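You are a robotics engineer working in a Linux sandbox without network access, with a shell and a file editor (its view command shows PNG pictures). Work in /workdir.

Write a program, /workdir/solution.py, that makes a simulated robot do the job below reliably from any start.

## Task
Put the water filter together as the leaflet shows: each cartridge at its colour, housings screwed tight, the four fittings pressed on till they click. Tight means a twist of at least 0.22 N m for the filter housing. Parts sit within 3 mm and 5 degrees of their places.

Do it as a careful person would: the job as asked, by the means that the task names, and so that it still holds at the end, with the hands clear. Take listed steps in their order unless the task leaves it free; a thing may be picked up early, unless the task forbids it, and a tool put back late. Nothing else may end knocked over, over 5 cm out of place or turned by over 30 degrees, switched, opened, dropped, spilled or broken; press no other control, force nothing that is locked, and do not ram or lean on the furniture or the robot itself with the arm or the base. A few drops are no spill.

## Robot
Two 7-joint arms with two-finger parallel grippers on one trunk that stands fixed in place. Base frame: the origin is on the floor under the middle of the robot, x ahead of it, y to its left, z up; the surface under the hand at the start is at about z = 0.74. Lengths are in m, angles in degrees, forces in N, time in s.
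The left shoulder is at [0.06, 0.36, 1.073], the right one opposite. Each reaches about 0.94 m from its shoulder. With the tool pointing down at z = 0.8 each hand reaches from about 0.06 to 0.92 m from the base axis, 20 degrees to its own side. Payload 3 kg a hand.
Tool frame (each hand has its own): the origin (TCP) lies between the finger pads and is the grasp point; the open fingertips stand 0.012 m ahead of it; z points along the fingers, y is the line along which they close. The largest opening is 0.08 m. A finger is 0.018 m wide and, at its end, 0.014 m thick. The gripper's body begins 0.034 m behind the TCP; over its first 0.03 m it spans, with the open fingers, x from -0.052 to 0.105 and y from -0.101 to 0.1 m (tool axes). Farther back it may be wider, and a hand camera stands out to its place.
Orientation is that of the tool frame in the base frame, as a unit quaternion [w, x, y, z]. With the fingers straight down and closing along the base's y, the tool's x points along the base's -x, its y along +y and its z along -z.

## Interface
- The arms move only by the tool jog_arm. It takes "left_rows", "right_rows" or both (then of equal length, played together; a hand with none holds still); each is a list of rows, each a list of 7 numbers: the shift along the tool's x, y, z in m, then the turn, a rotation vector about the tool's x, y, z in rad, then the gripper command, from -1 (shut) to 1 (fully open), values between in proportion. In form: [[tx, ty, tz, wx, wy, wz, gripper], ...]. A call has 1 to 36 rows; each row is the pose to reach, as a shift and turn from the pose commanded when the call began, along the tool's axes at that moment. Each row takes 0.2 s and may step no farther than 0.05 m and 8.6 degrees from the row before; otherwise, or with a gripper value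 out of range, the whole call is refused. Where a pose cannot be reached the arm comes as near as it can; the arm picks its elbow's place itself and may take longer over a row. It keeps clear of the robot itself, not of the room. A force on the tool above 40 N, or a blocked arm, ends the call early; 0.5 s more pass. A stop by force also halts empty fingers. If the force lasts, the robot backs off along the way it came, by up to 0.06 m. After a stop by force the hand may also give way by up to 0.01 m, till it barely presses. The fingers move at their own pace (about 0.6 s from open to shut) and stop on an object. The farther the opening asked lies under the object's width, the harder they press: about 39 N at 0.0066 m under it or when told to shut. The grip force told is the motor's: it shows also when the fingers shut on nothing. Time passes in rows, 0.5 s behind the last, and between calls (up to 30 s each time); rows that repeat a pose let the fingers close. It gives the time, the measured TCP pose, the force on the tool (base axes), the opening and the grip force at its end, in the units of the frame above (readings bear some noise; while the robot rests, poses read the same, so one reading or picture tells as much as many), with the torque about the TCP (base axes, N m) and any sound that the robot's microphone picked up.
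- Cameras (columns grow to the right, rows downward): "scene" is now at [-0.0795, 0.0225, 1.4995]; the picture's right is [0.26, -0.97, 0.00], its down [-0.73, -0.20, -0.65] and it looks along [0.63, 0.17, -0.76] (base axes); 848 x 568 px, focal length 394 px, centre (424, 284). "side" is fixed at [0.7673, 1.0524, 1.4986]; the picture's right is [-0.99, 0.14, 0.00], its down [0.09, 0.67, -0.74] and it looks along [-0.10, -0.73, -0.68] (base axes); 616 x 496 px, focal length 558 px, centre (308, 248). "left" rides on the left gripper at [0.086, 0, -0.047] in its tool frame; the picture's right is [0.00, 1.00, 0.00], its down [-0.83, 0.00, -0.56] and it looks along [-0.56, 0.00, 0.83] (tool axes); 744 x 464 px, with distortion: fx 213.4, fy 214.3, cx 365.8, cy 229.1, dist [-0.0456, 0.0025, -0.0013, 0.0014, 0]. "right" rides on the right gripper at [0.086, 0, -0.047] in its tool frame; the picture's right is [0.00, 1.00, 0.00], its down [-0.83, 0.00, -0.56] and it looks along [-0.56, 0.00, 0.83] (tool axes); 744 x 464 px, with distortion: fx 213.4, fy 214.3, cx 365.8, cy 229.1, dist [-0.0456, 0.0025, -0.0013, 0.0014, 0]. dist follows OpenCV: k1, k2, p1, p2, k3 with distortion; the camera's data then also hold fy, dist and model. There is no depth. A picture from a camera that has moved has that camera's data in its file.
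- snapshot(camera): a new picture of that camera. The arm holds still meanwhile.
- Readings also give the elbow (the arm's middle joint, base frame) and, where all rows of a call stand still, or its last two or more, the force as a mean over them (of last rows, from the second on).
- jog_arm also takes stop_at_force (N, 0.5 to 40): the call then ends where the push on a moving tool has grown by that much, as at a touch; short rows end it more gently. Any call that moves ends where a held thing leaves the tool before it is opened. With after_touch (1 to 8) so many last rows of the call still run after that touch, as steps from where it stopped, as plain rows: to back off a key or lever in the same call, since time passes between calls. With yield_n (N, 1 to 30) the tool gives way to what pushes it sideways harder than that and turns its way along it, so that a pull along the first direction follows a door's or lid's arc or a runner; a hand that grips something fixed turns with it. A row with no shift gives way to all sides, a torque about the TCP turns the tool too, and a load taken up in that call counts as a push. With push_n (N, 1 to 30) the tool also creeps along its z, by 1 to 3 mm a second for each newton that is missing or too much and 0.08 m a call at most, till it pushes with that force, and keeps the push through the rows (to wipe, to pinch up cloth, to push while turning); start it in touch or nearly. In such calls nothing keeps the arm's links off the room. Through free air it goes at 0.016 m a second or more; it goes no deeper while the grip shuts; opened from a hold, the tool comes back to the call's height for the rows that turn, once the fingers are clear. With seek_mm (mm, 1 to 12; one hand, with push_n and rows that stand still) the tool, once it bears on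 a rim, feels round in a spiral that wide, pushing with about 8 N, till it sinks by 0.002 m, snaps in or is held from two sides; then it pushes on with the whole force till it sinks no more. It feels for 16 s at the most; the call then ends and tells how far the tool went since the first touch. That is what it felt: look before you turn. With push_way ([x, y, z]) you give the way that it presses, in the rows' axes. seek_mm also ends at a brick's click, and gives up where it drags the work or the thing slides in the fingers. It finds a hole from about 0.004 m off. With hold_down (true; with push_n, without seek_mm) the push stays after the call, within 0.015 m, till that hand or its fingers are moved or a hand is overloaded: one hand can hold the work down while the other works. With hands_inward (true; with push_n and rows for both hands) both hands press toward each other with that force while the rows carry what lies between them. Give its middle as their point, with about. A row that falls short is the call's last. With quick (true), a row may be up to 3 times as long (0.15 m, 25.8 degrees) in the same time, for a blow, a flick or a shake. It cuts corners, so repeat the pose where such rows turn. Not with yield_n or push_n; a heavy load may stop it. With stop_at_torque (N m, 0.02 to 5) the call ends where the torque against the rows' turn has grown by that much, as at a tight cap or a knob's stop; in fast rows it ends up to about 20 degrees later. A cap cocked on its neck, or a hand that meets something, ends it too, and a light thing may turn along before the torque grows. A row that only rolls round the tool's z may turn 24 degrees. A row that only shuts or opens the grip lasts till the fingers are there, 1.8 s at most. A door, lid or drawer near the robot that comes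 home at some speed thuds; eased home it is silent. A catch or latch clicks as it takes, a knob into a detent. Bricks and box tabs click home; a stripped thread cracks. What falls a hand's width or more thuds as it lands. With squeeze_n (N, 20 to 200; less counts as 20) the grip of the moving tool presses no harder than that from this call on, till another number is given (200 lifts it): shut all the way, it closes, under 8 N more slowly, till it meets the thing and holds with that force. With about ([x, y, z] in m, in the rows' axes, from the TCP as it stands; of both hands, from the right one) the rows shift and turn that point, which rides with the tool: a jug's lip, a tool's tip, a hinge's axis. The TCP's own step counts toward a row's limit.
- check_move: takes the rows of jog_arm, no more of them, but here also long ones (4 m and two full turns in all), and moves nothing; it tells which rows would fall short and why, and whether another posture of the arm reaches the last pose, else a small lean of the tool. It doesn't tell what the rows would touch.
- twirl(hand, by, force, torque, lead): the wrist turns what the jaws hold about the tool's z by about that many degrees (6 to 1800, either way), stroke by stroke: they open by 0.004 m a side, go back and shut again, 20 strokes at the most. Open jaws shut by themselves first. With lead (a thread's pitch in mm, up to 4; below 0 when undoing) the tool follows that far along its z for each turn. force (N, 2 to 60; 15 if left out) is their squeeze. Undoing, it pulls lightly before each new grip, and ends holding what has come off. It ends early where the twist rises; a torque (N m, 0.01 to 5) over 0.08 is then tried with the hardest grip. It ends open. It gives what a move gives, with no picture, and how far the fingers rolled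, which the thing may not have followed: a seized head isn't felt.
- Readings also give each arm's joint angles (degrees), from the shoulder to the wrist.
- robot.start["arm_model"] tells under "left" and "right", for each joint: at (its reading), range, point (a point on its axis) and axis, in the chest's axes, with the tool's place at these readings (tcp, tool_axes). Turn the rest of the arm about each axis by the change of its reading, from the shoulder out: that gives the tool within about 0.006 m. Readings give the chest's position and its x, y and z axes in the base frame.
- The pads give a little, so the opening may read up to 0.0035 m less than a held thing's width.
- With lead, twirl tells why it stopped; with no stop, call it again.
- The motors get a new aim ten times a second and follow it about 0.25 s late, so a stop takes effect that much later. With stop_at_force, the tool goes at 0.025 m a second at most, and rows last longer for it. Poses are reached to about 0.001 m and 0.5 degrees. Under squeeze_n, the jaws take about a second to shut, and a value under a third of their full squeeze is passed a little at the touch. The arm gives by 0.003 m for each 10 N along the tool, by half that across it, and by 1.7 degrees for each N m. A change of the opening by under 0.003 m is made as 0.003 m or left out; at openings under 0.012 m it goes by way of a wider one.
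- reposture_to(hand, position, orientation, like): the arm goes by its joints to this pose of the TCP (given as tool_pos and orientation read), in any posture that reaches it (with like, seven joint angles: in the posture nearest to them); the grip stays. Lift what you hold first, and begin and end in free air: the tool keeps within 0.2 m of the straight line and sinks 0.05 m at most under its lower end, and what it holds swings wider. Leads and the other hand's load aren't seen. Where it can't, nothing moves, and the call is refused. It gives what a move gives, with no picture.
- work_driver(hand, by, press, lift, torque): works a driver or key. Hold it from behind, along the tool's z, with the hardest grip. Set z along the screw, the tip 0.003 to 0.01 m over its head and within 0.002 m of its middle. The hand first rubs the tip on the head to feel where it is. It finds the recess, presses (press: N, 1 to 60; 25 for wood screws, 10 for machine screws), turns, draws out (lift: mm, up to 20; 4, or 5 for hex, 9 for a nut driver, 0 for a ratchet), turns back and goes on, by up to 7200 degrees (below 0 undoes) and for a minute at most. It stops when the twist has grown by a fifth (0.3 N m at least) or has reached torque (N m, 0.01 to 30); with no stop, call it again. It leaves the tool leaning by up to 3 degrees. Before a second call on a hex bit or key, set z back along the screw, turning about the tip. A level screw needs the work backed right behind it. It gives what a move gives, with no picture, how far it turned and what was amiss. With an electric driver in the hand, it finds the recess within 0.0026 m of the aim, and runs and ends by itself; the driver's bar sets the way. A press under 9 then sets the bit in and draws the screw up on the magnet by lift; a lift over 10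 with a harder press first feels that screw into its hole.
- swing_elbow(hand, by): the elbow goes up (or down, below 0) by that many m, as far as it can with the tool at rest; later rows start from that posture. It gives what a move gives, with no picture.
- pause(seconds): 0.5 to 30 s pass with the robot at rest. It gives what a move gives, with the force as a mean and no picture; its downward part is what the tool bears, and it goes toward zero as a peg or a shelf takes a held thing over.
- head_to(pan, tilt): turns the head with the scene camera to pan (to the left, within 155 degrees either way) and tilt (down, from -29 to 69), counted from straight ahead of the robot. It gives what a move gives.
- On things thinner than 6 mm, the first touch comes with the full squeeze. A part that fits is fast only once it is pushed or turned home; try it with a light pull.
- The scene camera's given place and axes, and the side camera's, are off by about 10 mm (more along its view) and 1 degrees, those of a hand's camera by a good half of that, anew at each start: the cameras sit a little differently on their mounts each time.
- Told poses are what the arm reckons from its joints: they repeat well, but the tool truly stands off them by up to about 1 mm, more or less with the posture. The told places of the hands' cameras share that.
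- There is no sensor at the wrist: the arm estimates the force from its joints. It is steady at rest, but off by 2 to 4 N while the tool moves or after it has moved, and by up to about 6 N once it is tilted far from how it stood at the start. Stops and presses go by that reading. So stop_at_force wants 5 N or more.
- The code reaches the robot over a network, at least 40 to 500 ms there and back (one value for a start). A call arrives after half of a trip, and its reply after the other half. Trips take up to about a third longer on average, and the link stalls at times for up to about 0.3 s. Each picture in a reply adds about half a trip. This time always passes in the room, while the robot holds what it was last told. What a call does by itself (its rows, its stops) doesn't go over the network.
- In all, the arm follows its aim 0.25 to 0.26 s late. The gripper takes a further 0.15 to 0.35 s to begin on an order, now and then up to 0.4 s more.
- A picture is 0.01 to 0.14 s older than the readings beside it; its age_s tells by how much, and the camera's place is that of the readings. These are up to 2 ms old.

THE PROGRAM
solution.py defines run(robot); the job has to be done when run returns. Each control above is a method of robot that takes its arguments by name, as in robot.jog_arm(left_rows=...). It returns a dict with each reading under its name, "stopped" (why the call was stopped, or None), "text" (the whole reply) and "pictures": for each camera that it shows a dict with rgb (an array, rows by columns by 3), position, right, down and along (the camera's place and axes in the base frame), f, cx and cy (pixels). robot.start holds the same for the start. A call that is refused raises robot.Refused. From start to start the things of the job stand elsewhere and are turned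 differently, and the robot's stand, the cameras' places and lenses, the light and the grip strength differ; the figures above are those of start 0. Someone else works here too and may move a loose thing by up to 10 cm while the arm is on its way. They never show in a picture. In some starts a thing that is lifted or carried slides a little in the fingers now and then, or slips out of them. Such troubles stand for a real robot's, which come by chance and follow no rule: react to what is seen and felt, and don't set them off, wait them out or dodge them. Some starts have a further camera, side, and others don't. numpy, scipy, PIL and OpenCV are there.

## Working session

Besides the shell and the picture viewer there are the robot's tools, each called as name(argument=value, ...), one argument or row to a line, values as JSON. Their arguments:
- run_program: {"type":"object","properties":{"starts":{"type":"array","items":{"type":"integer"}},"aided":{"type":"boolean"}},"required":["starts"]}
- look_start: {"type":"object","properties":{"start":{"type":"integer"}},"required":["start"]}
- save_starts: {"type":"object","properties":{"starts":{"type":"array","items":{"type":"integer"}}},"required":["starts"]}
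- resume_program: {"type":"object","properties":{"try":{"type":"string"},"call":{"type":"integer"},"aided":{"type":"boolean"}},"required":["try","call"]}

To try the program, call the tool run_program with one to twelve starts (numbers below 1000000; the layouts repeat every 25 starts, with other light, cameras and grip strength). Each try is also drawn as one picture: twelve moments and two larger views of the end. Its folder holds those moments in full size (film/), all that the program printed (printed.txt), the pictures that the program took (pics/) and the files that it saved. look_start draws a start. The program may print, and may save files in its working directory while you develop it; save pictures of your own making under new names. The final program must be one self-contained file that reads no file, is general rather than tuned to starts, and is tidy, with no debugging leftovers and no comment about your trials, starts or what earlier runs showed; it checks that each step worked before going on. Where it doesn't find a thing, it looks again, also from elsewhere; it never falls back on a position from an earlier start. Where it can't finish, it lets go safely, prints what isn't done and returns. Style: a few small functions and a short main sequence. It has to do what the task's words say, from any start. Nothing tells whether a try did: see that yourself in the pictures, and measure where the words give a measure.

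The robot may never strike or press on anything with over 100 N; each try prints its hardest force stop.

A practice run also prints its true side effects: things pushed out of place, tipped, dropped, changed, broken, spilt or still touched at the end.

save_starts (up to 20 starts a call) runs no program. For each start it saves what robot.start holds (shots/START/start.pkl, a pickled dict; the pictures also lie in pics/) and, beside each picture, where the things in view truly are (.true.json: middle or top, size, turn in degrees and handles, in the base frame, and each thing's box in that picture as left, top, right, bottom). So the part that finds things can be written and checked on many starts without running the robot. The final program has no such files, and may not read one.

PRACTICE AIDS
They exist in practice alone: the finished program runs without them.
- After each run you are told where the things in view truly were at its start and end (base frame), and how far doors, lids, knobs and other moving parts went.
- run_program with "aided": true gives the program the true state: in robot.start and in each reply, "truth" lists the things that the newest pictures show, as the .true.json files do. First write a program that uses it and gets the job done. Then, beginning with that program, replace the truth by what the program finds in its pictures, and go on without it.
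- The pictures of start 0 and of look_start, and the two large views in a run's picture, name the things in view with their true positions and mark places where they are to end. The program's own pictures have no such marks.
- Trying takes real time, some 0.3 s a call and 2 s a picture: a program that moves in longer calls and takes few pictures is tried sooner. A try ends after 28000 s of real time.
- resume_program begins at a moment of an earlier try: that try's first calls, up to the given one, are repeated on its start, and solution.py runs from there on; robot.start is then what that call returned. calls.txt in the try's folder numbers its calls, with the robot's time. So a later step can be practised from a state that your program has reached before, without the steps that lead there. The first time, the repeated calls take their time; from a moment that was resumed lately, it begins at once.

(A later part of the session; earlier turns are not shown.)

```bash
cd /workdir; cat src/b_vision.py
```

```text
# ---------------------------------------------------------------- seeing

# Hues as log(R/G), log(G/B) after white balance.
HUES = {"yellow": (0.15, 1.13), "green": (-0.8, 0.57), "orange": (0.68, 1.1), "red": (1.4, 0.08),
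        "rubber": (1.05, 0.3), "blue": (-0.68, -0.68)}
PAINTS = list(HUES) + ["black", "white", "dark", "steel"]
STEEL = PAINTS.index("steel")


def paint_maps(rgb):
    """How likely each pixel is to have each paint."""
    def hues(image):
        return -np.diff(np.log(image + 0.04), axis=-1)

    sample = rgb[::4, ::4].reshape(-1, 3)
    sample = sample[np.linalg.norm(hues(sample / 255) - 0.05, axis=-1) < 0.2]
    white = np.median(sample[sample[:, 1] >= np.percentile(sample[:, 1], 75)], 0)
    hue, light = hues(rgb / white), (rgb / white).max(-1)
    maps = {"steel": np.exp(-(hue ** 2).sum(-1) / 0.2)}
    for name, centre in HUES.items():
        centre = np.float32(centre)
        deeper = np.maximum(hue @ centre / (centre @ centre), 1)
        maps[name] = np.exp(-((hue / deeper[..., None] - centre) ** 2).sum(-1) / 0.2)
    maps["black"] = np.clip((0.5 - light) / 0.25, 0, 1) * maps["steel"]
    maps["dark"] = np.clip(1.5 - 2 * light / (cv2.dilate(light, np.ones((15, 15))) + 0.01), 0, 1)
    maps["white"] = np.clip((light - 0.25) / 0.35, 0, 1) * maps["steel"] ** 2
    return np.stack([maps[name] for name in PAINTS]).astype(np.float32)


def streak_map(rgb):
    """The way that the brightness changes at each pixel, as a complex number of twice its angle."""
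    down, right = np.gradient(np.log(rgb + 10), axis=(0, 1))
    slope = right + 1j * down
    return (slope ** 2).sum(-1) / ((np.abs(slope) ** 2).sum(-1) + 0.006)


class View:
    """A picture of the hand camera. `mount` is how far the camera stands off its told place."""

    def __init__(self, picture, arm, mount):
        self.rgb, self.mount = picture["rgb"].astype(np.float32), mount
        self.told = np.array(picture["position"])
        self.told_axes = Rotation.from_matrix(np.c_[picture["right"], picture["down"], picture["along"]]).as_matrix()
        self.focal, self.centre = np.array([picture["f"], picture["fy"]]), np.array([picture["cx"], picture["cy"]])
        self.lens = picture["dist"]
        smooth = cv2.GaussianBlur(self.rgb, (0, 0), 0.7)
        self.paints, self.streaks = paint_maps(smooth), streak_map(smooth)
        self.free = np.pad(np.ones(np.array(smooth.shape[:2]) - 4, np.float32), 2)
        self.fingers = np.split(arm.position + finger_points(arm.width) @ arm.axes.T, 2)
        self.free = self.without([arm.position + BODY[BODY[:, 0] < 0.025] @ arm.axes.T]).free

    def without(self, clouds):
        """The same picture, less what these clouds of points cover."""
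        view = copy.copy(self)
        view.free = self.free.copy()
        for points in clouds:
            if ((points - self.eye) @ self.told_axes[:, 2]).min() > 0:
                cv2.fillConvexPoly(view.free, cv2.convexHull(self.pixels(points).astype(np.int32)), 0)
        return view

    @property
    def eye(self):
        return self.told + self.told_axes @ self.mount[:3]

    def pixels(self, points):
        seen = (points - self.eye) @ (self.told_axes @ turned(self.mount[3:]))
        x, y = np.moveaxis(seen[..., :2] / np.maximum(seen[..., 2:], 1e-3), -1, 0)
        k1, k2, p1, p2, k3 = self.lens
        r2 = np.minimum(x * x + y * y, 5)
        gain = 1 + r2 * (k1 + r2 * (k2 + r2 * k3))
        return np.stack([x * gain + 2 * p1 * x * y + p2 * (r2 + 2 * x * x),
                         y * gain + 2 * p2 * x * y + p1 * (r2 + 2 * y * y)], -1) * self.focal + self.centre

    def index(self, pixels):
        return tuple(np.clip(np.rint(pixels[..., k]), 0, self.free.shape[1 - k] - 1).astype(int) for k in (1, 0))

    def normals(self, edges):
        """The middle of each edge in the picture, and the way to its inside."""
        ends = self.pixels(edges)
        return ends.mean(-2), unit(ends[..., 1, :] - ends[..., 0, :])[..., ::-1] * [1, -1]

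    def contrast(self, edges, paints, depth):
        """For each edge, how much more its inside has its paint than its outside; and whether it is in view."""
        middle, inward = self.normals(edges)
        reach = np.maximum(depth * self.focal[0] / np.linalg.norm(edges[..., 0, :] - self.eye, axis=-1), 1.5)
        inside, outside = (self.index(middle + sign * inward * reach[..., None]) for sign in (1, -1))
        contrast = self.paints[(paints, *inside)] - self.paints[(paints, *outside)]
        if (paints == STEEL).any():  # it mirrors its surroundings, so its streaks tell more than its colour
            contrast = 0.4 * contrast + 0.6 * (self.streaks[self.index(middle)] * (inward @ [1, -1j]) ** 2).real
        seen = self.free[inside] * self.free[outside]
        return seen * contrast, seen

    def trace(self, edges, paints, window):
        """Finds each edge within so many pixels, to a fraction of a pixel."""
        middle, inward = self.normals(edges)
        steps = np.arange(-window - 2, window + 2.1, 0.5)
        line = (middle[:, None] + inward[:, None] * steps[:, None]).astype(np.float32)
        colours = cv2.remap(self.rgb, line[..., 0], line[..., 1], cv2.INTER_CUBIC)
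        slope = gaussian_filter1d(np.linalg.norm(colours[:, 5:-3] - colours[:, 3:-5], axis=-1), 1, axis=1)
        paint, free = self.paints[(paints[:, None], *self.index(line))], self.free[self.index(line)]
        gain = (paint[:, 8:] - paint[:, :-8] + 0.3 * (paints[:, None] == STEEL)) * free[:, 8:] * free[:, :-8]
        each = np.arange(len(line))
        best = np.clip((slope * (gain > 0.2)).argmax(1), 1, slope.shape[1] - 2)
        before, peak, after = (slope[each, best + k] for k in (-1, 0, 1))
        shift = steps[best + 4] + 0.25 * (before - after) / np.minimum(before - 2 * peak + after, -1e-6)
        found = (gain[each, best] > 0.2) & (peak > 4) & (peak >= before) & (peak >= after)
        return middle + inward * shift[:, None], inward * found[:, None]


class Shape:
    """Cylinders (paint, one end, other end, radius) and flat marks (paint, line anticlockwise round it)."""

    def __init__(self, cylinders, marks=()):
        self.cylinders = cylinders
        paints, starts, ends, radii = zip(*cylinders)
        self.paints = np.array([PAINTS.index(paint) if paint else -1 for paint in paints])
        self.starts, self.radii, spans = np.array(starts, float), np.array(radii), np.subtract(ends, starts)
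        self.ways, self.lengths = unit(spans), np.linalg.norm(spans, axis=1)
        rims, cores = [], []
        for start, span, way, radius in zip(self.starts, spans, self.ways, radii):
            across, count = unit(np.cross(way, [0.3, 1, 0.1])), int(np.clip(radius / 0.0005, 8, 40))
            spokes = turned(np.arange(count)[:, None] * way * 2 * np.pi / count) @ across
            rims += [np.c_[end + radius * spokes, np.cross(way, spokes)] for end in (start, start + span)]
            count = int(np.clip(span @ way / 0.003, 1, 20))
            cores += [[*(start + span * (k + 0.5) / count), *way, radius] for k in range(count)]
        self.rims, self.cores = np.vstack(rims), np.array(cores)
        self.marks = [(edge, PAINTS.index(paint)) for paint, line in marks for edge in zip(line, line[1:])]

    def paint_at(self, eye, points):
        """The paint that the ray from the eye through each point meets first."""
        rays, offsets = (points - eye)[:, None], eye - self.starts
        climb, level = (rays * self.ways).sum(-1) + 1e-12, (offsets * self.ways).sum(-1)
        rays, offsets = rays - climb[..., None] * self.ways, offsets - level[:, None] * self.ways
        a, b = (rays ** 2).sum(-1) + 1e-12, (rays * offsets).sum(-1)
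        root = np.sqrt(np.maximum(b * b - a * ((offsets ** 2).sum(-1) - self.radii ** 2), 0))
        caps = np.array([-level / climb, (self.lengths - level) / climb])
        enter, leave = np.maximum((-b - root) / a, caps.min(0)), np.minimum((root - b) / a, caps.max(0))
        enter[enter >= leave] = np.inf
        return np.where(np.isfinite(enter).any(1), self.paints[enter.argmin(1)], -1)

    def outline(self, eye):
        """Seen from a point of its own frame: short edges that run anticlockwise round a paint, and that paint."""
        core, way, radius = self.cores[:, :3], self.cores[:, 3:6], self.cores[:, 6:]
        side = np.cross(core - eye, way)
        sine = np.minimum(radius / (np.linalg.norm(side, axis=1, keepdims=True) + 1e-9), 1)
        near, wide = core + radius * sine * np.cross(unit(side), way), radius * unit(side) * np.sqrt(1 - sine ** 2)
        points, ways = np.hsplit(np.vstack([self.rims, np.c_[near + wide, way], np.c_[near - wide, way]]), 2)
        inward = np.cross(ways, unit(points - eye))
        left, right = (self.paint_at(eye, points + sign * 0.0002 * unit(inward)) for sign in (1, -1))
        keep = np.tile((left != right) & (np.linalg.norm(inward, axis=1) > 0.2), 2) & (np.r_[left, right] >= 0)
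        edges = points[:, None] + ways[:, None] * [[-0.0005], [0.0005]]
        edges, paints = zip(*zip(np.r_[edges, edges[:, ::-1]][keep], np.r_[left, right][keep]), *self.marks)
        return np.array(edges), np.array(paints)


def place_axes(place):
    """A place is [x, y, z, yaw, tilt x, tilt y]: the thing is turned about its own axis, then tipped."""
    return turned(np.radians(place[..., [4, 5, 3]] * [1, 1, 0])) @ turned(UP * np.radians(place[..., 3:4]))


def placed(points, place):
    """From a thing's frame to the robot's."""
    return place[:3] + points @ place_axes(place).T


def tilt_of(place):
    return np.hypot(*place[4:])


def upright(place):
    return tilt_of(place) < 15


def support(views, shape, places, depth=0.0012, every=1, least_seen=0.6):
    """How well the pictures bear out a thing at each of these places, from 0 to about 0.8."""
    places = np.atleast_2d(places)
    axes, sums = place_axes(places), np.zeros((2, len(places)))
    for view in views:
        eyes = np.einsum("ni,nij->nj", view.eye - places[:, :3], axes)
        sides = np.rint(unit(eyes) * 4) @ [1, 10, 100]
        for side in np.unique(sides):
            same = np.flatnonzero(sides == side)
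            edges, paints = shape.outline(eyes[same].mean(0))
            for some in np.array_split(same, len(same) // 2000 + 1):
                moved = places[some, None, None, :3] + edges[::every] @ axes[some, None].swapaxes(-1, -2)
                sums[:, some] += np.mean(view.contrast(moved, paints[::every], depth), -1)
    return sums[0] / np.maximum(sums[1], least_seen)


def refine(views, shape, place, freedom, windows=(5, 3, 2, 1.5), mount_spread=np.zeros(6)):
    """Fits a place to the edges in the pictures; with mount_spread, the camera's mount as well.

    `freedom` is how far off each number of the place may be, or rows of changes that are as likely.
    """
    mount = views[0].mount
    values = np.r_[place, mount]
    steps = block_diag(np.diag(freedom) if np.ndim(freedom) == 1 else freedom, np.diag(mount_spread))
    steps = steps[steps.any(1)]
    offset = np.r_[np.zeros(6), mount] @ np.linalg.pinv(steps)

    def misses(values):
        mount[:] = values[6:]
        return np.concatenate([((view.pixels(placed(own, values[:6])).mean(1) - found) * inward).sum(1)
                               for view, own, (found, inward) in traced])

    for window in windows:
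        traced = []
        for view in views:
            own, paints = shape.outline((view.eye - values[:3]) @ place_axes(values))
            traced.append((view, own, view.trace(placed(own, values[:6]), paints, window)))
        miss, change = misses(values), np.zeros(len(steps))
        slopes = np.array([(misses(values + 0.01 * step) - miss) / 0.01 for step in steps])
        for scale in np.linspace(window, max(0.4, window / 4), 6):
            weighted = slopes / (1 + ((miss + change @ slopes) / scale) ** 2)
            change = -np.linalg.solve(weighted @ slopes.T + np.eye(len(steps)), weighted @ miss + offset)
        values, offset = values + change @ steps, offset + change
        mount[:] = values[6:]
    return values[:6]


def grid(middle, reach, step):
    steps = np.arange(-reach, reach + 1e-6, step)
    return middle[:2] + np.stack(np.meshgrid(steps, steps), -1).reshape(-1, 2)


def search(views, kind, spots, postures):
    """Tries a thing in these postures at these spots; yields the best places."""
    spots, places = np.pad(spots, ((0, 0), (0, 4))), [np.zeros((0, 6))]
    for view in views:
        close, found = spots[np.linalg.norm(spots[:, :2] - view.eye[:2], axis=1) < 0.5], []
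        for posture, axes in zip(postures, place_axes(postures)):
            near = close + posture
            for paint, point in kind.marks:
                pixels = view.index(view.pixels(near[:, :3] + axes @ point))
                near = near[view.paints[PAINTS.index(paint)][pixels] * view.free[pixels] > 0.3]
            found.append(near[::len(near) * len(postures) // 400000 + 1])
        found = np.vstack(found)
        if len(found):
            places.append(found[np.argsort(-support([view], kind.shape, found, kind.grain, 7))[:600]])
    places = np.unique(np.vstack(places), axis=0)
    scores = support(views, kind.shape, places, kind.grain, 2, 0.8) if len(places) else []
    while len(places) and scores.max() > 0.08:
        best = places[scores.argmax()]
        yield best
        apart = np.linalg.norm(places[:, :2] - best[:2], axis=1) > 0.016
        places, scores = places[apart], scores[apart]
```

```bash
cd /workdir; cat src/b2_parts.py
```

```text
# ---------------------------------------------------------------- the parts

def stack(*layers, at=(0, 0)):
    return [(paint, [*at, low], [*at, high], radius) for paint, low, high, radius in layers]


def pipe(paint, line, radius):
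    return [(paint, start, end, radius) for start, end in zip(line, line[1:])]


def circle(x, y, z, radius):
    return [x, y, z] + radius * heading(np.linspace(0, 360, 21))


def rectangle(paint, x, y, z, half_x, half_y):
    corners = [x, y, z] + np.array([[1, 1, 0], [-1, 1, 0], [-1, -1, 0], [1, -1, 0]]) * [half_x, half_y, 0]
    return [(paint, np.linspace(a, b, int(np.clip(np.linalg.norm(b - a) / 0.004, 5, 14)))[1:-1])
            for a, b in zip(corners, np.roll(corners, -1, 0))]


def grips(pitches, turns, point, width):
    """Ways to take an upright part: azimuth from its x axis, pitch, the TCP in its frame, its width there."""
    return [(turn, pitch, *point, width) for turn in turns for pitch in pitches]


def side_grips(turns, point, width, shy=0.008):
    """Ways to take a part that lies on its side, `shy` of its axis so that the fingertips clear the table."""
    return [grip for turn in turns for grip in grips([35, 40, 45, 50, 90], [turn], point - shy * heading(turn), width)]


@dataclass(eq=False)
class Kind:
    name: str
    shape: Shape
    marks: list  # (paint, point) that a search starts from
    least: float  # support that counts as seen
    rest: float  # height of its frame over the table as it is laid out
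    posts: list  # (x, radius, top) of upright cylinders that cover it
    grips: list = None
    play: float = 0.014  # how much wider than the part the jaws open to take it
    entry: float = 0.014  # how far above its seat it begins to engage
    keyed: bool = False  # whether its yaw matters
    grain: float = 0.002  # the step of a search
    stemmed: bool = False  # whether it stands in a holder
    lean: float = 0  # how far it then tips towards its x
    slides: tuple = (0.002, 0.0007, 0.006, 8, 0)  # usual shift (ahead, sideways, up), pitch and roll in the jaws

    def shape_at(self, place):
        hidden = self.stemmed and upright(place)
        return Shape(stack((None, 0, 0.0138, 0.0105)) + self.shape.cylinders[1:]) if hidden else self.shape

    def standing(self, point, yaws=(0,)):
        return np.array([[*point[:3], yaw, *self.lean * heading(yaw + 90)[:2]] for yaw in yaws])

    def spun(self, place, turn):
        """The place after a turn about its own axis or, if it leans in a holder, about the upright."""
        if self.lean and upright(place):
            return self.standing(place, [place[3] + turn])[0]
        return place + [0, 0, 0, turn, 0, 0]

    def resting(self, levels, tilts, step=6):
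        """Its places when tipped by these angles, with its middle over the origin and its lowest point at a level."""
        places = [np.r_[0, 0, 0, way + turn, tilt * heading(way + 90)[:2]] for tilt in tilts
                  for way in (range(0, 360, step) if tilt or self.keyed else [0])
                  for turn in ((90, -90) if tilt and self.keyed else [0])]
        return np.array([place - [*cloud.mean(0)[:2], cloud[:, 2].min() - level, 0, 0, 0]
                         for place, cloud in zip(places, map(self.cloud, places)) for level in levels])

    def cloud(self, place):
        return placed(self.shape.rims[::2, :3], place)


# The base's frame: origin on its top at the middle collar, x to the inlet end, y to the labels.
COLLARS = {"green": -0.088, "yellow": 0.088, "black": 0.0}
DRAIN, INLET, TAP, OUTLET = (0.158, 0.0237), (0.158, -0.0223), (-0.162, 0.0238), (-0.162, -0.022)
LEANS = range(-50, 56, 5)
SINKS = (0, 0, 0.006, 0, 0)  # of a small fitting in the jaws, pictures tell the height alone
BEND = 0.0132 * heading(np.linspace(180, 90, 4))[:, [0, 2, 1]]
ARCH = np.vstack([[0, 0, 0.0338], [0.0132, 0, 0.0876] + BEND, [0.024, 0, 0.0876] + BEND[::-1] * [-1, 1, 1],
                  [0.0372, 0, 0.0783]])

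BASE = Kind("base", Shape(
    stack(("red", 0, 0.0127, 0.0101), (None, 0, 0.0128, 0.0049), at=DRAIN)
    + stack(("blue", 0, 0.0127, 0.0101), (None, 0, 0.0128, 0.0049), at=INLET),
    [("orange", circle(*TAP, 0, 0.0107)), ("black", circle(*OUTLET, 0.0128, 0.005)),
     *rectangle("white", -0.004, 0.0004, -0.0015, 0.184, 0.0477),
     *[side for paint, x in COLLARS.items() for side in rectangle(paint, x, 0.0378, 0, 0.0239, 0.0049)]]),
    [(paint, [x, 0.0378, 0]) for paint, x in COLLARS.items()], 0.17, 0.034,
    [(x, 0.05, 0) for x in np.linspace(-0.15, 0.15, 9)], keyed=True, grain=0.003)
SEAL = Kind("seal", Shape(pipe("rubber", 0.0262 * heading(np.linspace(0, 360, 31)), 0.0023)),
            [("rubber", [0.0262, 0, 0]), ("rubber", [-0.013, 0.0227, 0])], 0.25, 0.0183, [(0, 0.0285, 0.0023)],
            grips([0], [0], (0, 0.0253, 0.0113), 0.0046)
            + [(0, lean, -0.008 * np.sin(np.radians(lean)), 0.0253 * side, 0.008 * np.cos(np.radians(lean)), 0.0046)
               for lean in (-45, -30, -15, 15, 30, 45) for side in (1, -1)],
            play=0.0085, entry=0.0148, slides=(0.002, 0.0007, 0.0012, 8, 8))
CARTRIDGES = {paint: Kind(
    paint + " cartridge", Shape(stack(("white", 0.0008, 0.008, 0.019), (paint, 0.008, 0.082, 0.0185),
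                                      ("white", 0.082, 0.0892, 0.019), ("black", 0.0007, 0.0893, 0.0042))),
    [(paint, [0, 0, 0.016]), (paint, [0, 0, 0.028])], 0.22, 0, [(0, 0.019, 0.09)],
    grips(range(-20, 21, 5), [0], (0, 0, 0.074), 0.0376) + grips(range(25, 51, 5), [0], (0, 0, 0.08), 0.0376)
    + grips([50], [0], (-0.005, 0, 0.083), 0.0376) + grips([90], [0], (0, 0, 0.045), 0.0376), play=0.02, entry=0.016)
    for paint in COLLARS}
HOUSING = Kind("housing", Shape(stack(("blue", 0.0013, 0.0132, 0.0285), (None, 0.0132, 0.0882, 0.0271),
                                      ("blue", 0.0882, 0.0906, 0.0274), ("blue", 0.0906, 0.1071, 0.0169))),
               [("blue", [0, y, 0.103]) for y in (-0.008, 0.008)], 0.15, 0, [(0, 0.0285, 0.096), (0, 0.018, 0.108)],
               grips([0], [0], (0, 0, 0.079), 0.0543) + grips(range(10, 51, 5), [0], (0, 0, 0.083), 0.0543)
               + grips([90], [0], (-0.002, 0, 0.06), 0.0543), play=0.02, entry=0.087, grain=0.0025)
STOPPER = Kind("stopper", Shape(stack(("red", 0.0008, 0.014, 0.0047), ("red", 0.014, 0.0264, 0.0086))),
               [("red", [0, 0, 0.02])], 0.3, 0.0085, [(0, 0.0086, 0.027)],
               grips(LEANS, [0], (0, 0, 0.0305), 0.0165) + side_grips([0], (0, 0, 0.026), 0.0165),
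               stemmed=True, slides=SINKS)
ELBOW = Kind("elbow", Shape(stack(("blue", 0.0005, 0.014, 0.0047), ("blue", 0.014, 0.0332, 0.009),
                                  ("blue", 0.0332, 0.036, 0.0061)) + pipe("blue", [[0, 0, 0.026], [0.0195, 0, 0.026]], 0.0064)),
             [("blue", [0, 0, 0.026]), ("blue", [0.015, 0, 0.026])], 0.17, 0.008, [(0, 0.009, 0.036), (0.013, 0.007, 0.033)],
             grips(LEANS, [90, -90], (0.0055, 0, 0.031), 0.0281) + grips(LEANS, [0, 180], (0.002, 0, 0.031), 0.0175)
             + side_grips([90, -90], (0.0055, 0, 0.03), 0.0281), keyed=True, stemmed=True, slides=SINKS)
KNOB = Kind("knob", Shape(stack(("orange", 0.0003, 0.0177, 0.0123), ("orange", 0.0177, 0.0188, 0.011))),
            [("orange", [0, 0, 0.012])], 0.3, 0.0085, [(0, 0.0123, 0.019)],
            grips(range(-30, 31, 5), [0], (0, 0, 0.018), 0.024) + side_grips([0], (0, 0, 0.017), 0.024, 0.005),
            slides=SINKS)
SPOUT = Kind("spout", Shape(stack(("steel", 0, 0.0143, 0.0045), ("steel", 0.0143, 0.0338, 0.0095)) + pipe("steel", ARCH, 0.0053)),
             [("steel", point) for point in ARCH[[0, 1, 4, 8]]], 0.14, 0.008,
             [(x, 0.0075, 0.108) for x in (0, 0.013, 0.026, 0.039)],
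             grips(LEANS, [0, 180], (0.014, 0, 0.098), 0.0101) + side_grips([90, -90], (0, 0, 0.058), 0.0101),
             play=0.036, keyed=True, stemmed=True, lean=6)
FITTINGS = {KNOB: -0.0775, STOPPER: -0.0275, ELBOW: 0.0275, SPOUT: 0.0875}  # where they stand along their board
BOARD = Kind("board", Shape([hole for x in (-0.0275, 0.0275) for hole in stack(("dark", 0.0139, 0.014, 0.005), at=(x, 0))]),
             [("dark", [x, 0, 0.014]) for x in (-0.0275, 0.0275)], 0.5, 0.008, [], keyed=True)

# The leaflet's steps: each part with its seat [x, y, z, yaw] in the base's frame.
LEAFLET = [[(SEAL, [x, 0, 0.002, 0]) for x in COLLARS.values()],
           [(CARTRIDGES[paint], [x, 0, 0, 0]) for paint, x in COLLARS.items()],
           [(HOUSING, [x, 0, 0.004, 0]) for x in COLLARS.values()],
           [(STOPPER, [*DRAIN, 0, 0])], [(ELBOW, [*INLET, 0, 90])], [(KNOB, [*TAP, 0, 0])], [(SPOUT, [*OUTLET, 0, 90])]]
```

```bash
cd /workdir; cat src/c_plan.py
```

```text
# ---------------------------------------------------------------- what is known

TABLE = 0.74


@dataclass(eq=False)
class Part:
    kind: Kind
    place: np.ndarray = None  # where it was last seen or left
    home: np.ndarray = None  # where it was laid out
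    seat: list = None
    lost: bool = False
    touched: bool = False
    fitted: bool = False  # it sits in its seat
    done: bool = False


@dataclass
class Load:
    """The part in the hand, with its origin and axes in the tool's frame and the width of the grip."""
    part: Part
    origin: np.ndarray
    axes: np.ndarray
    width: float

    def place(self, arm):
        axes = arm.axes @ self.axes
        tilt = Rotation.align_vectors([axes[:, 2]], [UP])[0]
        yaw = bearing(tilt.inv().apply(axes[:, 0]))
        return np.array([*arm.position + arm.axes @ self.origin, yaw, *tilt.as_rotvec(degrees=True)[:2]])

    def pose_for(self, place):
        pose = pose_of(place[:3], place_axes(place) @ self.axes.T)
        return pose - [*tool_axes(pose) @ self.origin, 0, 0]


class Job:
    """The arm, its camera and the scene. `bench` is the base's first place, which tells where the leaflets stand."""

    def __init__(self, robot):
        self.robot, self.arm, self.mount = robot, Arm(robot, "left"), np.zeros(6)
        self.parts, self.table = [Part(kind) for kind, _ in sum(LEAFLET, [])], TABLE
        self.base = self.bench = self.load = None
        self.board = Part(BOARD)

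    def look(self):
        return View(self.robot.snapshot(camera="left")["pictures"]["left"], self.arm, self.mount)

    def over_base(self, pose):
        return np.array([*placed(np.array(pose[:3]), self.base), self.base[3] + pose[3], pose[4]])

    def seat(self, part):
        return np.array([*self.over_base([*part.seat, 0]), 0])

    def target(self, part):
        """Where the hand lets a part go: a seal is laid on top of its collar."""
        return self.seat(part) + [0, 0, SEAL.entry * (part.kind is SEAL), 0, 0, 0]

    def holder(self, kind):
        return placed(np.array([FITTINGS[kind], 0, 0]), self.board.place)

    def socket(self, part):
        """Where a fitting can stand between two grips: the spout loose in its port, others in the stopper's holder."""
        return placed(np.r_[OUTLET, 0.002], self.base) if part.kind is SPOUT else self.holder(STOPPER)

    def loose(self, but=None):
        return [part for part in self.parts
                if part is not but and part.place is not None and not (part.fitted or part.lost)]

    def posts(self, but):
        """Upright cylinders (x, y, radius, top) round the base, the boards and all parts but one."""
        posts = posts_of(BASE, self.base)
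        for x, y in {(x, y) for _, (x, y, _, _) in sum(LEAFLET, [])} - {but and tuple(but.seat[:2])}:
            posts.append((*placed(np.array([x, y, 0]), self.base)[:2], 0.0105 if y else 0.027, self.base[2] + 0.015))
        for part in self.parts:
            if part.kind.rest and part.home is not None:
                posts.append((*part.home[:2], 0.042, self.table + 0.008))
                posts += [(*part.home[:2], 0.0285, self.table + 0.016)] * (part.touched and part.kind is SEAL)
                posts += [(*part.home[:2], 0.0105, self.table + 0.022)] * part.kind.stemmed
            if part.fitted:
                posts += posts_of(part.kind, self.seat(part))
        return posts + [post for part in self.loose(but) for post in posts_of(part.kind, part.place)]


def posts_of(kind, place):
    lean = abs(np.sin(np.radians(tilt_of(place))))
    return [(x, y, radius, z + radius * lean) for offset, radius, top in kind.posts for x, y, z in
            placed(np.linspace([offset, 0, top], [offset, 0, 0], 1 + int(lean * top / 0.008)), place)]


# ---------------------------------------------------------------- planning

AZIMUTHS = np.arange(-180, 180, 10)
RELEASE = 0.005  # how much the jaws open to let a part go
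PINCH = 0.008  # how far ahead of the TCP a part turns between the pads
LINK = 0.053  # radius of the wrist's links


def hand_at(poses, points):
    return poses[:, None, :3] + points @ tool_axes(poses).swapaxes(1, 2)


def links_at(arm, poses):
    """Points in the last links of the arm: first the wrist, last the forearm, which bulges to one side."""
    along, tcp = tool_axes(poses)[:, :, 2], poses[:, :3]
    flange = tcp - 0.207 * along
    side = unit(np.cross(arm.shoulder - flange, along))
    wrist = flange + 0.088 * np.cross(along, side)
    forearm = wrist + 0.11 * unit(arm.shoulder - wrist)
    return np.stack([wrist, flange, tcp - 0.14 * along, wrist + 0.085 * side, forearm, forearm + 0.075 * side], 1)


def clearance(job, points, posts):
    """Least distance of each set of points from the table and from upright cylinders."""
    least = (points[..., 2] - job.table).min(-1)
    for x, y, radius, top in posts:
        out, over = np.hypot(points[..., 0] - x, points[..., 1] - y) - radius, points[..., 2] - top
        distance = np.where((out > 0) & (over > 0), np.hypot(out, over), np.maximum(out, over))
        least = np.minimum(least, distance.min(-1))
    return least


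def leaflet_costs(job, poses):
    """Keeps the hand off the leaflets behind the base: one stands upright, the one at the inlet end leans back."""
    points = np.concatenate([poses[:, None, :3], hand_at(poses, BODY[::3]), links_at(job.arm, poses)], 1)
    x, y, z = np.moveaxis((points - job.bench[:3]) @ place_axes(job.bench), -1, 0)
    room = np.maximum(y + 0.1 - 0.06 * np.abs(x) + 0.7 * z * (x > 0.05), z - 0.235)
    room[:, -6:] -= LINK
    return np.maximum(np.minimum(room[:, 0] - 0.042, 0.02) - room.min(1), 0) ** 2 * 1e4


def pose_costs(job, poses, part, width):
    """How awkward each pose is with this part: little room, little reach to spare, much lean."""
    shoulder, links = job.arm.shoulder, links_at(job.arm, poses)
    posts = [post for post in job.posts(part) if np.linalg.norm(post[:2] - poses[0, :2]) < 0.35]
    room = np.minimum.reduce([clearance(job, hand_at(poses, BODY), posts), clearance(job, links, posts) - LINK,
                              2.5 * clearance(job, hand_at(poses, finger_points(width)), posts) + 0.004])
    spare = 0.7194 - np.linalg.norm(links[:, 0] - shoulder, axis=1)
    roll = np.abs(wrapped(poses[:, 3] - bearing(poses[:, :3] - shoulder) + 45))
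    costs = (np.maximum(0.025 - room, 0) ** 2 * 2e4 + np.maximum(0.02 - spare, 0) * 100 + leaflet_costs(job, poses)
             + np.abs(poses[:, 4]) / 25 + roll / 200 + np.maximum(roll - 120, 0) / 10)
    return np.where((room > 0.002) & (spare > 0.001) & (roll < 150), costs, np.inf)


def in_hand(grip):
    """The origin and the axes that a part has in the tool's frame with a grip."""
    axes = tool_axes(np.r_[0, 0, 0, grip[:2]]).T
    return -axes @ grip[2:5], axes


def grasp_poses(places, grip):
    """The poses for a grip on a part at these places, and by how much the level jaws miss its slant."""
    axes, hand = place_axes(places), tool_axes(np.r_[0, 0, 0, grip[:2]])
    poses = pose_of(places[..., :3] + axes @ (grip[2:5] + PINCH * hand[:, 2]), axes @ hand)
    poses[..., :3] -= PINCH * tool_axes(poses)[..., 2]
    return poses, np.abs(axes[..., 2, :] @ hand[:, 1])


def grip_costs(job, part, place, play, swings=(0,)):
    """The cost of each grip on a part at a place, and by how much the part counts as turned for it."""
    kind = part.kind
    turns = np.array(swings) if kind.keyed else AZIMUTHS + bearing(place[4:]) - place[3]
    places = np.array([kind.spun(place, turn) if turn else place for turn in turns])
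    costs = np.full((len(kind.grips), len(turns)), np.inf)
    for row, grip in zip(costs, np.array(kind.grips)):
        poses, slant = grasp_poses(places, grip)
        fair = (slant < 0.35) & (np.abs(poses[:, 4]) < 60)
        if fair.any():
            row[fair] = pose_costs(job, poses[fair], part, grip[5] + play) + 100 * slant[fair] ** 2
            row += 1500 * (poses[:, 2].max() - poses[:, 2]) * (kind is SEAL)  # a tipped ring is freest at its top
    costs += kind.keyed * np.abs(turns) / 10
    return costs.min(1), turns[costs.argmin(1)]


def spare_places(job, part):
    """Where a part can be set down to be gripped anew: in a socket, or where a tall part has stood."""
    kind, lying = part.kind, tilt_of(part.place) > 45
    places = [np.r_[job.socket(part), yaw, 0, 0] for yaw in (AZIMUTHS if kind.keyed else [0]) if kind.stemmed]
    spots = [other.home for other in job.parts if other.touched and not other.kind.rest]
    spots += [part.place] * bool(lying and part.place[2] < job.table + 0.03)
    posts, postures = job.posts(part), kind.resting([job.table], [0] * (not kind.stemmed) + [90] * bool(lying), 30)
    for spot, posture in itertools.product(spots, postures):
        place = posture + [*spot[:2], 0, 0, 0, 0]
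        if clearance(job, kind.cloud(place) * [1, 1, 0] + UP * (job.table + 0.004), posts) > 0.003:
            places.append(place)
    return places


@dataclass
class Plan:
    grip: np.ndarray
    pick_turn: float
    spot: np.ndarray  # where the part goes; None for its seat
    put_turn: float

    def pick(self, part):
        return grasp_poses(part.kind.spun(part.place, self.pick_turn), self.grip)[0]

    def put(self, job, part):
        place = job.target(part) if self.spot is None else self.spot
        if self.spot is not None and part.kind.stemmed and upright(place):
            place = np.r_[job.socket(part), place[3:]]
        return place + [0, 0, 0, self.put_turn, 0, 0]


def plan(job, part):
    """Chooses the grip, and where the part goes with it: to its seat, or to a place on the way there."""
    kind = part.kind
    swings = range(-20, 21, 5) if kind is SPOUT and upright(part.place) else [0]  # the jaws turn it as they shut
    pick, pick_turns = grip_costs(job, part, part.place, kind.play, swings)
    if kind is SEAL and tilt_of(part.place) < 10 and np.isfinite(pick[0]):
        pick[1:] = np.inf
    puts, spots = [grip_costs(job, part, job.target(part), RELEASE)], [None]
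    if kind is SPOUT:
        puts[0][0][2 * len(LEANS):] = np.inf  # it is pressed on by its top
    if (pick + puts[0][0]).min() > 14 and kind is not SEAL:
        spots += spare_places(job, part)
        puts += [grip_costs(job, part, spot, kind.play) for spot in spots[1:]]
    put, put_turns = np.swapaxes(puts, 0, 1)
    onward = np.r_[0, np.full(len(spots) - 1, np.inf)]
    for _ in range(2):
        onward = np.minimum(onward, 6 + (put + (put + onward[:, None]).min(0)).min(1))
    costs = pick + put + onward[:, None]
    spot, grip = np.unravel_index(costs.argmin(), costs.shape)
    if np.isinf(costs.min()):
        raise Trouble("the hand finds no room")
    return Plan(np.array(kind.grips[grip]), pick_turns[grip], spots[spot], put_turns[spot, grip])


def safe_heights(job, way):
    """The least height of each pose: a load is carried low, an empty hand goes over everything."""
    load, points = job.load, np.vstack([BODY[::2], finger_points(job.arm.width)])
    if not load:
        return way[:, 2] + job.table + 0.15 - hand_at(way, points)[..., 2].min(1)
    points = hand_at(way, np.vstack([points, load.origin + load.part.kind.cloud(np.zeros(6)) @ load.axes.T]))
    girth = np.r_[np.zeros(points.shape[1]), [LINK] * 6]
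    x, y, z = np.moveaxis(np.concatenate([points, links_at(job.arm, way)], 1), -1, 0)
    ground = np.full(z.shape, job.table + 0.004)
    for post_x, post_y, radius, top in job.posts(load.part):
        ground[(np.hypot(x - post_x, y - post_y) < radius + girth + 0.012) & (ground < top)] = top
    gap = 0.02 if load.part.kind.rest else 0.04  # a tall part may slide far down in the jaws
    return way[:, 2] + (ground + gap + girth - z).max(1)


def course(job, start, goal, *bends):
    """Poses from start to goal that pass over all that stands on the way, and the cost of going there."""
    corners = np.array([start[:2], *bends, goal[:2]])
    marks = np.cumsum([0, *np.linalg.norm(np.diff(corners, axis=0), axis=1) + 1e-6])
    length = marks[-1] + 0.002 * np.abs(goal - start)[3:].sum()
    shares = np.linspace(0, 1, int(length / 0.01) + 2)
    way = start + shares[:, None] * (goal - start)
    way[:, :2] = np.transpose([np.interp(shares * marks[-1], marks, column) for column in corners.T])
    heights = safe_heights(job, way)
    heights[[0, -1]] = np.maximum(heights[[0, -1]], [start[2], goal[2]])
    way[:, 2] = (heights - 2 * length * np.abs(shares - shares[:, None])).max(1)
    worry = leaflet_costs(job, way).mean() if job.bench is not None else 0
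    return way, length * (way[:, 2].mean() - job.table + 0.01 * worry)


def travel(job, goal):
    """Goes to a pose, round or over whatever stands on the way."""
    arm, start, goal = job.arm, job.arm.pose, job.arm.unwound(goal)
    pace = dict(speed=0.1, spin=30) if job.load else {}
    if np.abs(goal - start) @ [1, 1, 0, 0.002, 0.002] > 0.02:
        detours = [] if job.bench is None else [start[:2] + 0.1 * heading(job.bench[3] + turn)[:2] for turn in range(0, 181, 30)]
        way, _ = min([course(job, start, goal)] + [course(job, start, goal, bend) for bend in detours], key=lambda pair: pair[1])
        if way[0, 2] > start[2] + 0.002:
            arm.go(way[0], **pace)
        arm.go(*way, **pace)
    if np.abs(goal - arm.pose).max() > 0.0005:
        arm.go(goal, **pace)
```

```bash
cd /workdir; cat src/d_find.py
```

```text
# ---------------------------------------------------------------- finding things

MOUNT_SPREAD = np.array([0.008] * 3 + [0.012] * 3)
OVERVIEWS = np.array([[0.58, 0.36, 1.06, 0, 0], [0.5, 0.2, 1.1, -45, 0], [0.6, 0.5, 1.1, -60, 10]])
# Poses in the base's frame.
CALIBRATION = [(-0.05, 0.03, 0.146, 0, -10), (0.05, 0.03, 0.146, -180, -10), (0, -0.02, 0.146, -90, 10)]
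LOOKOUTS = [(0, 0.1, 0.2, -90, 0), (-0.28, 0.06, 0.21, -90, 0), (0.26, 0.11, 0.2, -90, -5), (0.26, 0.03, 0.2, -30, 10),
            (0.2, 0.22, 0.2, -60, -10), (-0.1, 0.2, 0.2, -120, -10), (-0.25, 0.05, 0.24, -160, 0)]


def uncovered(job, view, but=None):
    """A picture without the fingers, the load and the fitted parts, but for those under one seat."""
    clouds = [part.kind.cloud(job.seat(part)) for part in job.parts if part.fitted and part.seat[:2] != but]
    return view.without(view.fingers + clouds + ([job.load.part.kind.cloud(job.load.place(job.arm))] if job.load else []))


def search_base(job, view, middle, reach):
    postures = BASE.standing(UP * (job.table + BASE.rest), range(0, 360, 3))
    for place in search([view], BASE, grid(middle, reach, BASE.grain), postures):
        return place if support([view], BASE.shape, place, BASE.grain)[0] > BASE.least else None


def find_base(job):
    """Looks for the base from high up."""
    for pose in OVERVIEWS:
        travel(job, pose)
        view = job.look()
        view = view.without(view.fingers)
        place = search_base(job, view, pose, 0.45)
        if place is not None:
            job.base = place
            return view
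    raise Trouble("the base is not in sight")


def calibrate(job):
    """Fits the hand camera's mount and the base's place together, from several sides."""
    for _ in range(3):
        job.mount[:] = 0
        views = [find_base(job)]
        for pose in CALIBRATION:
            travel(job, job.over_base(pose))
            views.append(uncovered(job, job.look()))
            job.base = refine(views, BASE.shape, job.base, [0.02, 0.02, 0.002, 3, 0, 0], (14, 10, 6, 3, 2, 1.5), MOUNT_SPREAD)
        if abs(job.base[2] - BASE.rest - TABLE) < 0.003:
            job.base[2] = TABLE + BASE.rest
        job.base = refine(views, BASE.shape, job.base, [0.02, 0.02, 0, 3, 0, 0], (2, 1.5, 1.5), MOUNT_SPREAD)
        job.bench, job.table = job.base, job.base[2] - BASE.rest
        if min(support([view], BASE.shape, job.base)[0] for view in views) > 0.25:
            return views
    raise Trouble("the pictures of the base do not agree")


def sight_base(job, view):
    """Follows the base in a new picture; False if it has moved by more than a little or is not in view."""
    known, view = job.base, uncovered(job, view)
    for attempt in range(2):
        guess = search_base(job, view, known, 0.15) if attempt else known
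        if guess is not None:
            freedom = np.array([0.001, 0.001, 0, 0.3, 0, 0]) * (10 if attempt else 1)
            place = refine([view], BASE.shape, guess, freedom, (8, 5, 3, 2, 1.5, 1.5))
            if support([view], BASE.shape, place, least_seen=0.3)[0] > 0.22:
                job.base = place
                return np.linalg.norm((place - known)[:4] * [1, 1, 1, 0.003]) < 0.008
    if not job.load:
        view = uncovered(job, find_base(job))
        job.base = refine([view], BASE.shape, job.base, [0.01, 0.01, 0, 3, 0, 0], (6, 3, 2, 1.5))
    return False


def match(job, kind, views, guess, any_posture=False):
    """Fits a part near a guess; gives how well the pictures bear it out, and its place."""
    shape, views = kind.shape_at(guess), [view.without(view.fingers) for view in views]
    freedom = np.array([0.004, 0.004, 0.004, 8 * kind.keyed, 8, 8])
    level = freedom * [1, 1, 0, 1, 0, 0]
    place = refine(views, shape, guess, freedom if any_posture else level, (6, 4, 2, 1.5, 1.5))
    foot = max(-shape.rims[:, 2].min(), 0)
    for z in job.table + np.array([kind.rest, foot, foot + BOARD.rest, foot + BASE.rest]):
        if any_posture and tilt_of(place) < (3 if kind is SEAL else 7) and abs(place[2] - z) < 0.002:
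            place = refine(views, shape, np.r_[place[:2], z, place[3], 0, 0], level, (2, 1.5))
            break
    scores = [support([view], shape, place)[0] for view in views]
    return (np.median(scores) if any_posture else max(scores)) * (kind.cloud(place)[:, 2].min() > job.table - 0.004), place


def sight(job, part, views, guesses, any_posture=False):
    """Takes the best of some guesses as the place of a part; False if the pictures bear none out."""
    matches = [match(job, part.kind, views, guess, any_posture) for guess in guesses]
    score, place = max(matches, key=lambda pair: pair[0], default=(0, None))
    if score > part.kind.least:
        part.place, part.lost = place, False
        part.home = part.home if part.touched else place
    return score > part.kind.least


def candidates(job, part, views, middle, reach, postures):
    """The likeliest places of a part round a point, but for those that other things take up."""
    ports = [BASE.shape.rims[:, :3][BASE.shape.rims[:, 1] * sign > 0] for sign in (1, -1)] + [circle(*TAP, 0, 0.012)]
    views = [uncovered(job, view, part.seat and part.seat[:2]).without(placed(port, job.base) for port in ports)
             for view in views]
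    spots = grid(middle, reach, part.kind.grain)
    x, y = ((spots - job.bench[:2]) @ place_axes(job.bench)[:2, :2]).T
    guesses = itertools.islice(search(views, part.kind, spots[(np.abs(x) < 0.55) & (y > -0.13)], postures), 10)
    return [guess for guess in guesses
            if all(np.linalg.norm((guess - other.place)[:2]) > 0.02 for other in job.loose(part))][:4]


def spot(job, part, views, middle, reach, postures, any_posture=False):
    return sight(job, part, views, candidates(job, part, views, middle, reach, postures), any_posture)


def spot_laid_out(job, part, views):
    """Searches for a part as it is laid out. The elbow and the spout stand in line with the knob and the stopper."""
    kind, row = part.kind, {other.kind: other.place for other in job.loose() if not other.touched}
    if not kind.keyed:
        return spot(job, part, views, job.base, 0.55, kind.standing(UP * (job.table + kind.rest)))
    guide = STOPPER if kind is ELBOW else ELBOW
    if KNOB not in row or guide not in row:
        return False
    yaw = bearing(row[guide] - row[KNOB])
    job.board.place = BOARD.standing([*(row[guide][:3] - FITTINGS[guide] * heading(yaw))[:2], job.table + BOARD.rest], [yaw])[0]
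    if kind is ELBOW:
        return spot(job, part, views, job.holder(kind), 0.004, kind.standing(UP * (job.table + kind.rest), [yaw + 90]))
    part.place = part.home = kind.standing(job.holder(kind), [yaw + 90])[0]
    part.lost = False  # it is looked at when its turn comes
    return True


def survey(job, views):
    """Goes from lookout to lookout till all parts are found that the hand has not had yet."""
    wanted = sorted((part for part in job.parts if not part.touched), key=lambda part: part.kind.keyed)
    for part in wanted:
        part.lost = True
    for count, pose in enumerate(LOOKOUTS, 1):
        travel(job, job.over_base(pose))
        views.append(job.look())
        if count >= 3:
            wanted = [part for part in wanted if not spot_laid_out(job, part, views)]
            if not wanted:
                return
    for part in wanted:
        if not spot_laid_out(job, part, views):
            hunt(job, part)


def views_round(job, point, height, count):
    """Takes pictures of a point from several sides."""
    outward = (point[:3] - job.arm.shoulder) * [1, 1, 0]
    above, front = point[:3] - unit(outward) * max(np.linalg.norm(outward) - 0.68, 0), heading(job.bench[3] + 90)
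    above += front * max(0.03, 0.06 - (above - job.bench[:3]) @ front)
    poses = np.array([[*above[:2], job.table + height, azimuth, 0] for azimuth in AZIMUTHS])
    costs = np.minimum(pose_costs(job, poses, None, job.arm.width), 1000)
    for _ in range(count):
        pose = poses[costs.argmin()]
        costs += 30 * np.maximum(1 - np.abs(wrapped(AZIMUTHS - pose[3])) / 80, 0)
        travel(job, pose)
        yield job.look()


def inspect(job, part, guess):
    """Settles by close pictures from three sides whether a part is near a guess, and how it lies."""
    kind, middle = part.kind, part.kind.cloud(guess).mean(0)
    views = list(views_round(job, middle, 0.18, 3))
    tilts = (0, 15, 30, 45, 60, 75) if kind is SEAL else (0, 75, 90, 105)
    postures = kind.resting(job.table + np.arange(0, 0.055, 0.006), tilts, 8)
    if kind.posts[0][2] > 0.04:
        postures = postures[place_axes(postures)[:, :, 2] @ place_axes(guess)[:, 2] > 0.85]
    if not spot(job, part, views, middle, 0.024, postures, any_posture=True):
        return False
    top = place_axes(part.place)[:, 2]
    if part.kind in CARTRIDGES.values() and tilt_of(part.place) > 45 and top @ heading(job.bench[3] + 110) < 0:
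        part.place = np.r_[part.place[:3] + 0.09 * top, 0, part.place[4:] * (1 - 180 / tilt_of(part.place))]
    return True


def hunt(job, part):
    """Looks for a part that may lie anyhow: round where it was last, then from the lookouts."""
    def views():
        if part.place is not None:
            yield from views_round(job, part.place, 0.26, 2)
        for pose in LOOKOUTS:
            travel(job, job.over_base(pose))
            yield job.look()

    tilts = (0, 30, 55) if part.kind is SEAL else (0, 90)
    part.lost, postures = True, part.kind.resting(job.table + np.array([0, 0.017, 0.036]), tilts, 8)
    for view in views():
        if part.kind is SPOUT and any(follow_spout(job, part, view, in_port) for in_port in (False, True)):
            return
        for guess in candidates(job, part, [view], view.eye, 0.36, postures):
            if match(job, part.kind, [view], guess)[0] > part.kind.least and inspect(job, part, guess):
                return
    raise Trouble("it is not in sight")


def follow_spout(job, part, view, in_port):
    """The spout mirrors its surroundings: its stem is placed by the holder or port, and the picture tells its yaw."""
    if not in_port:
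        follow(job, job.board, view)
    turns = np.arange(-180, 180, 5)
    places = SPOUT.standing(job.socket(part) if in_port else job.holder(SPOUT), part.place[3] + turns)
    scores = support([view.without(view.fingers)], SPOUT.shape_at(places[0]), places)
    unturned = scores[np.abs(turns) <= 20].max() > max(scores.max() - 0.1, SPOUT.least)
    if scores.max() > SPOUT.least:
        part.place, part.lost = places[np.abs(turns).argmin() if unturned else scores.argmax()], False
    return scores.max() > SPOUT.least


def follow(job, part, view):
    """Finds a part again in a new picture, where it was or near there."""
    known = part.place
    if part.kind is SPOUT and upright(known):
        return follow_spout(job, part, view, known[2] > job.base[2])
    turns = range(-40, 41, 10) if part.kind.keyed else [0]
    postures = np.array([[0, 0, known[2], known[3] + turn, *known[4:]] for turn in turns])
    return sight(job, part, [view], [known]) or spot(job, part, [view], known, 0.13, postures)


def slid(place, arm, slides):
    """The place of the load after it has slid (ahead, sideways, up), pitched and rolled between the jaws."""
    ahead, side, pivot = heading(arm.pose[3]), heading(arm.pose[3] + 90), arm.position + PINCH * arm.axes[:, 2]
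    turns = slides[:, 3:] @ [side, ahead]
    origins = np.einsum("nij,nj->ni", turned(np.radians(turns)), place[:3] - pivot + slides[:, :3] @ [ahead, side, UP])
    return np.c_[pivot + origins, np.full(len(slides), place[3]), place[4:] + turns[:, :2]]


def sight_load(job, view):
    """Measures how the load sits in the jaws; False if it has slid."""
    arm, load, kind = job.arm, job.load, job.load.part.kind
    if arm.width < 0.002:
        raise Trouble("the hand is empty")
    known, spread = load.place(arm), np.array(kind.slides)
    crown = placed(np.vstack([circle(0, 0, 0.107, 0.018), circle(0, 0, 0.095, 0.02)]), known)  # it mirrors the hand
    views = [view.without([crown] if kind is HOUSING else view.fingers if kind in (SEAL, STOPPER, ELBOW, KNOB) else [])]
    steps = np.array(list(itertools.product([-1.5, 0, 1.5], [0], np.arange(-15, 4) / 3, np.arange(-12, 13) / 3,
                                            np.arange(-4, 5) * 0.75)))
    steps = np.unique(steps * (spread > 0), axis=0)
    guesses = slid(known, arm, steps * spread)
    scores = support(views, kind.shape, guesses, 0.002, least_seen=0.4) - 0.003 * (steps ** 2).sum(1)
    places = [known] + [refine(views, kind.shape, guess, slid(guess, arm, np.diag(spread)) - guess)
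                        for guess in [known, *guesses[np.argsort(-scores)[:2]]]]
    scores = support(views, kind.shape, places, least_seen=0.4) + [0.12, 0.03, 0, 0]
    place = places[scores.argmax()]
    if scores.max() < kind.least:
        raise Trouble("it sits askew in the hand")
    if np.linalg.norm((place - known) * [1, 1, 1, 0, 0.0005, 0.0005]) < 0.0025:
        return True
    load.origin, load.axes = (place[:3] - arm.position) @ arm.axes, arm.axes.T @ place_axes(place)
    return False
```

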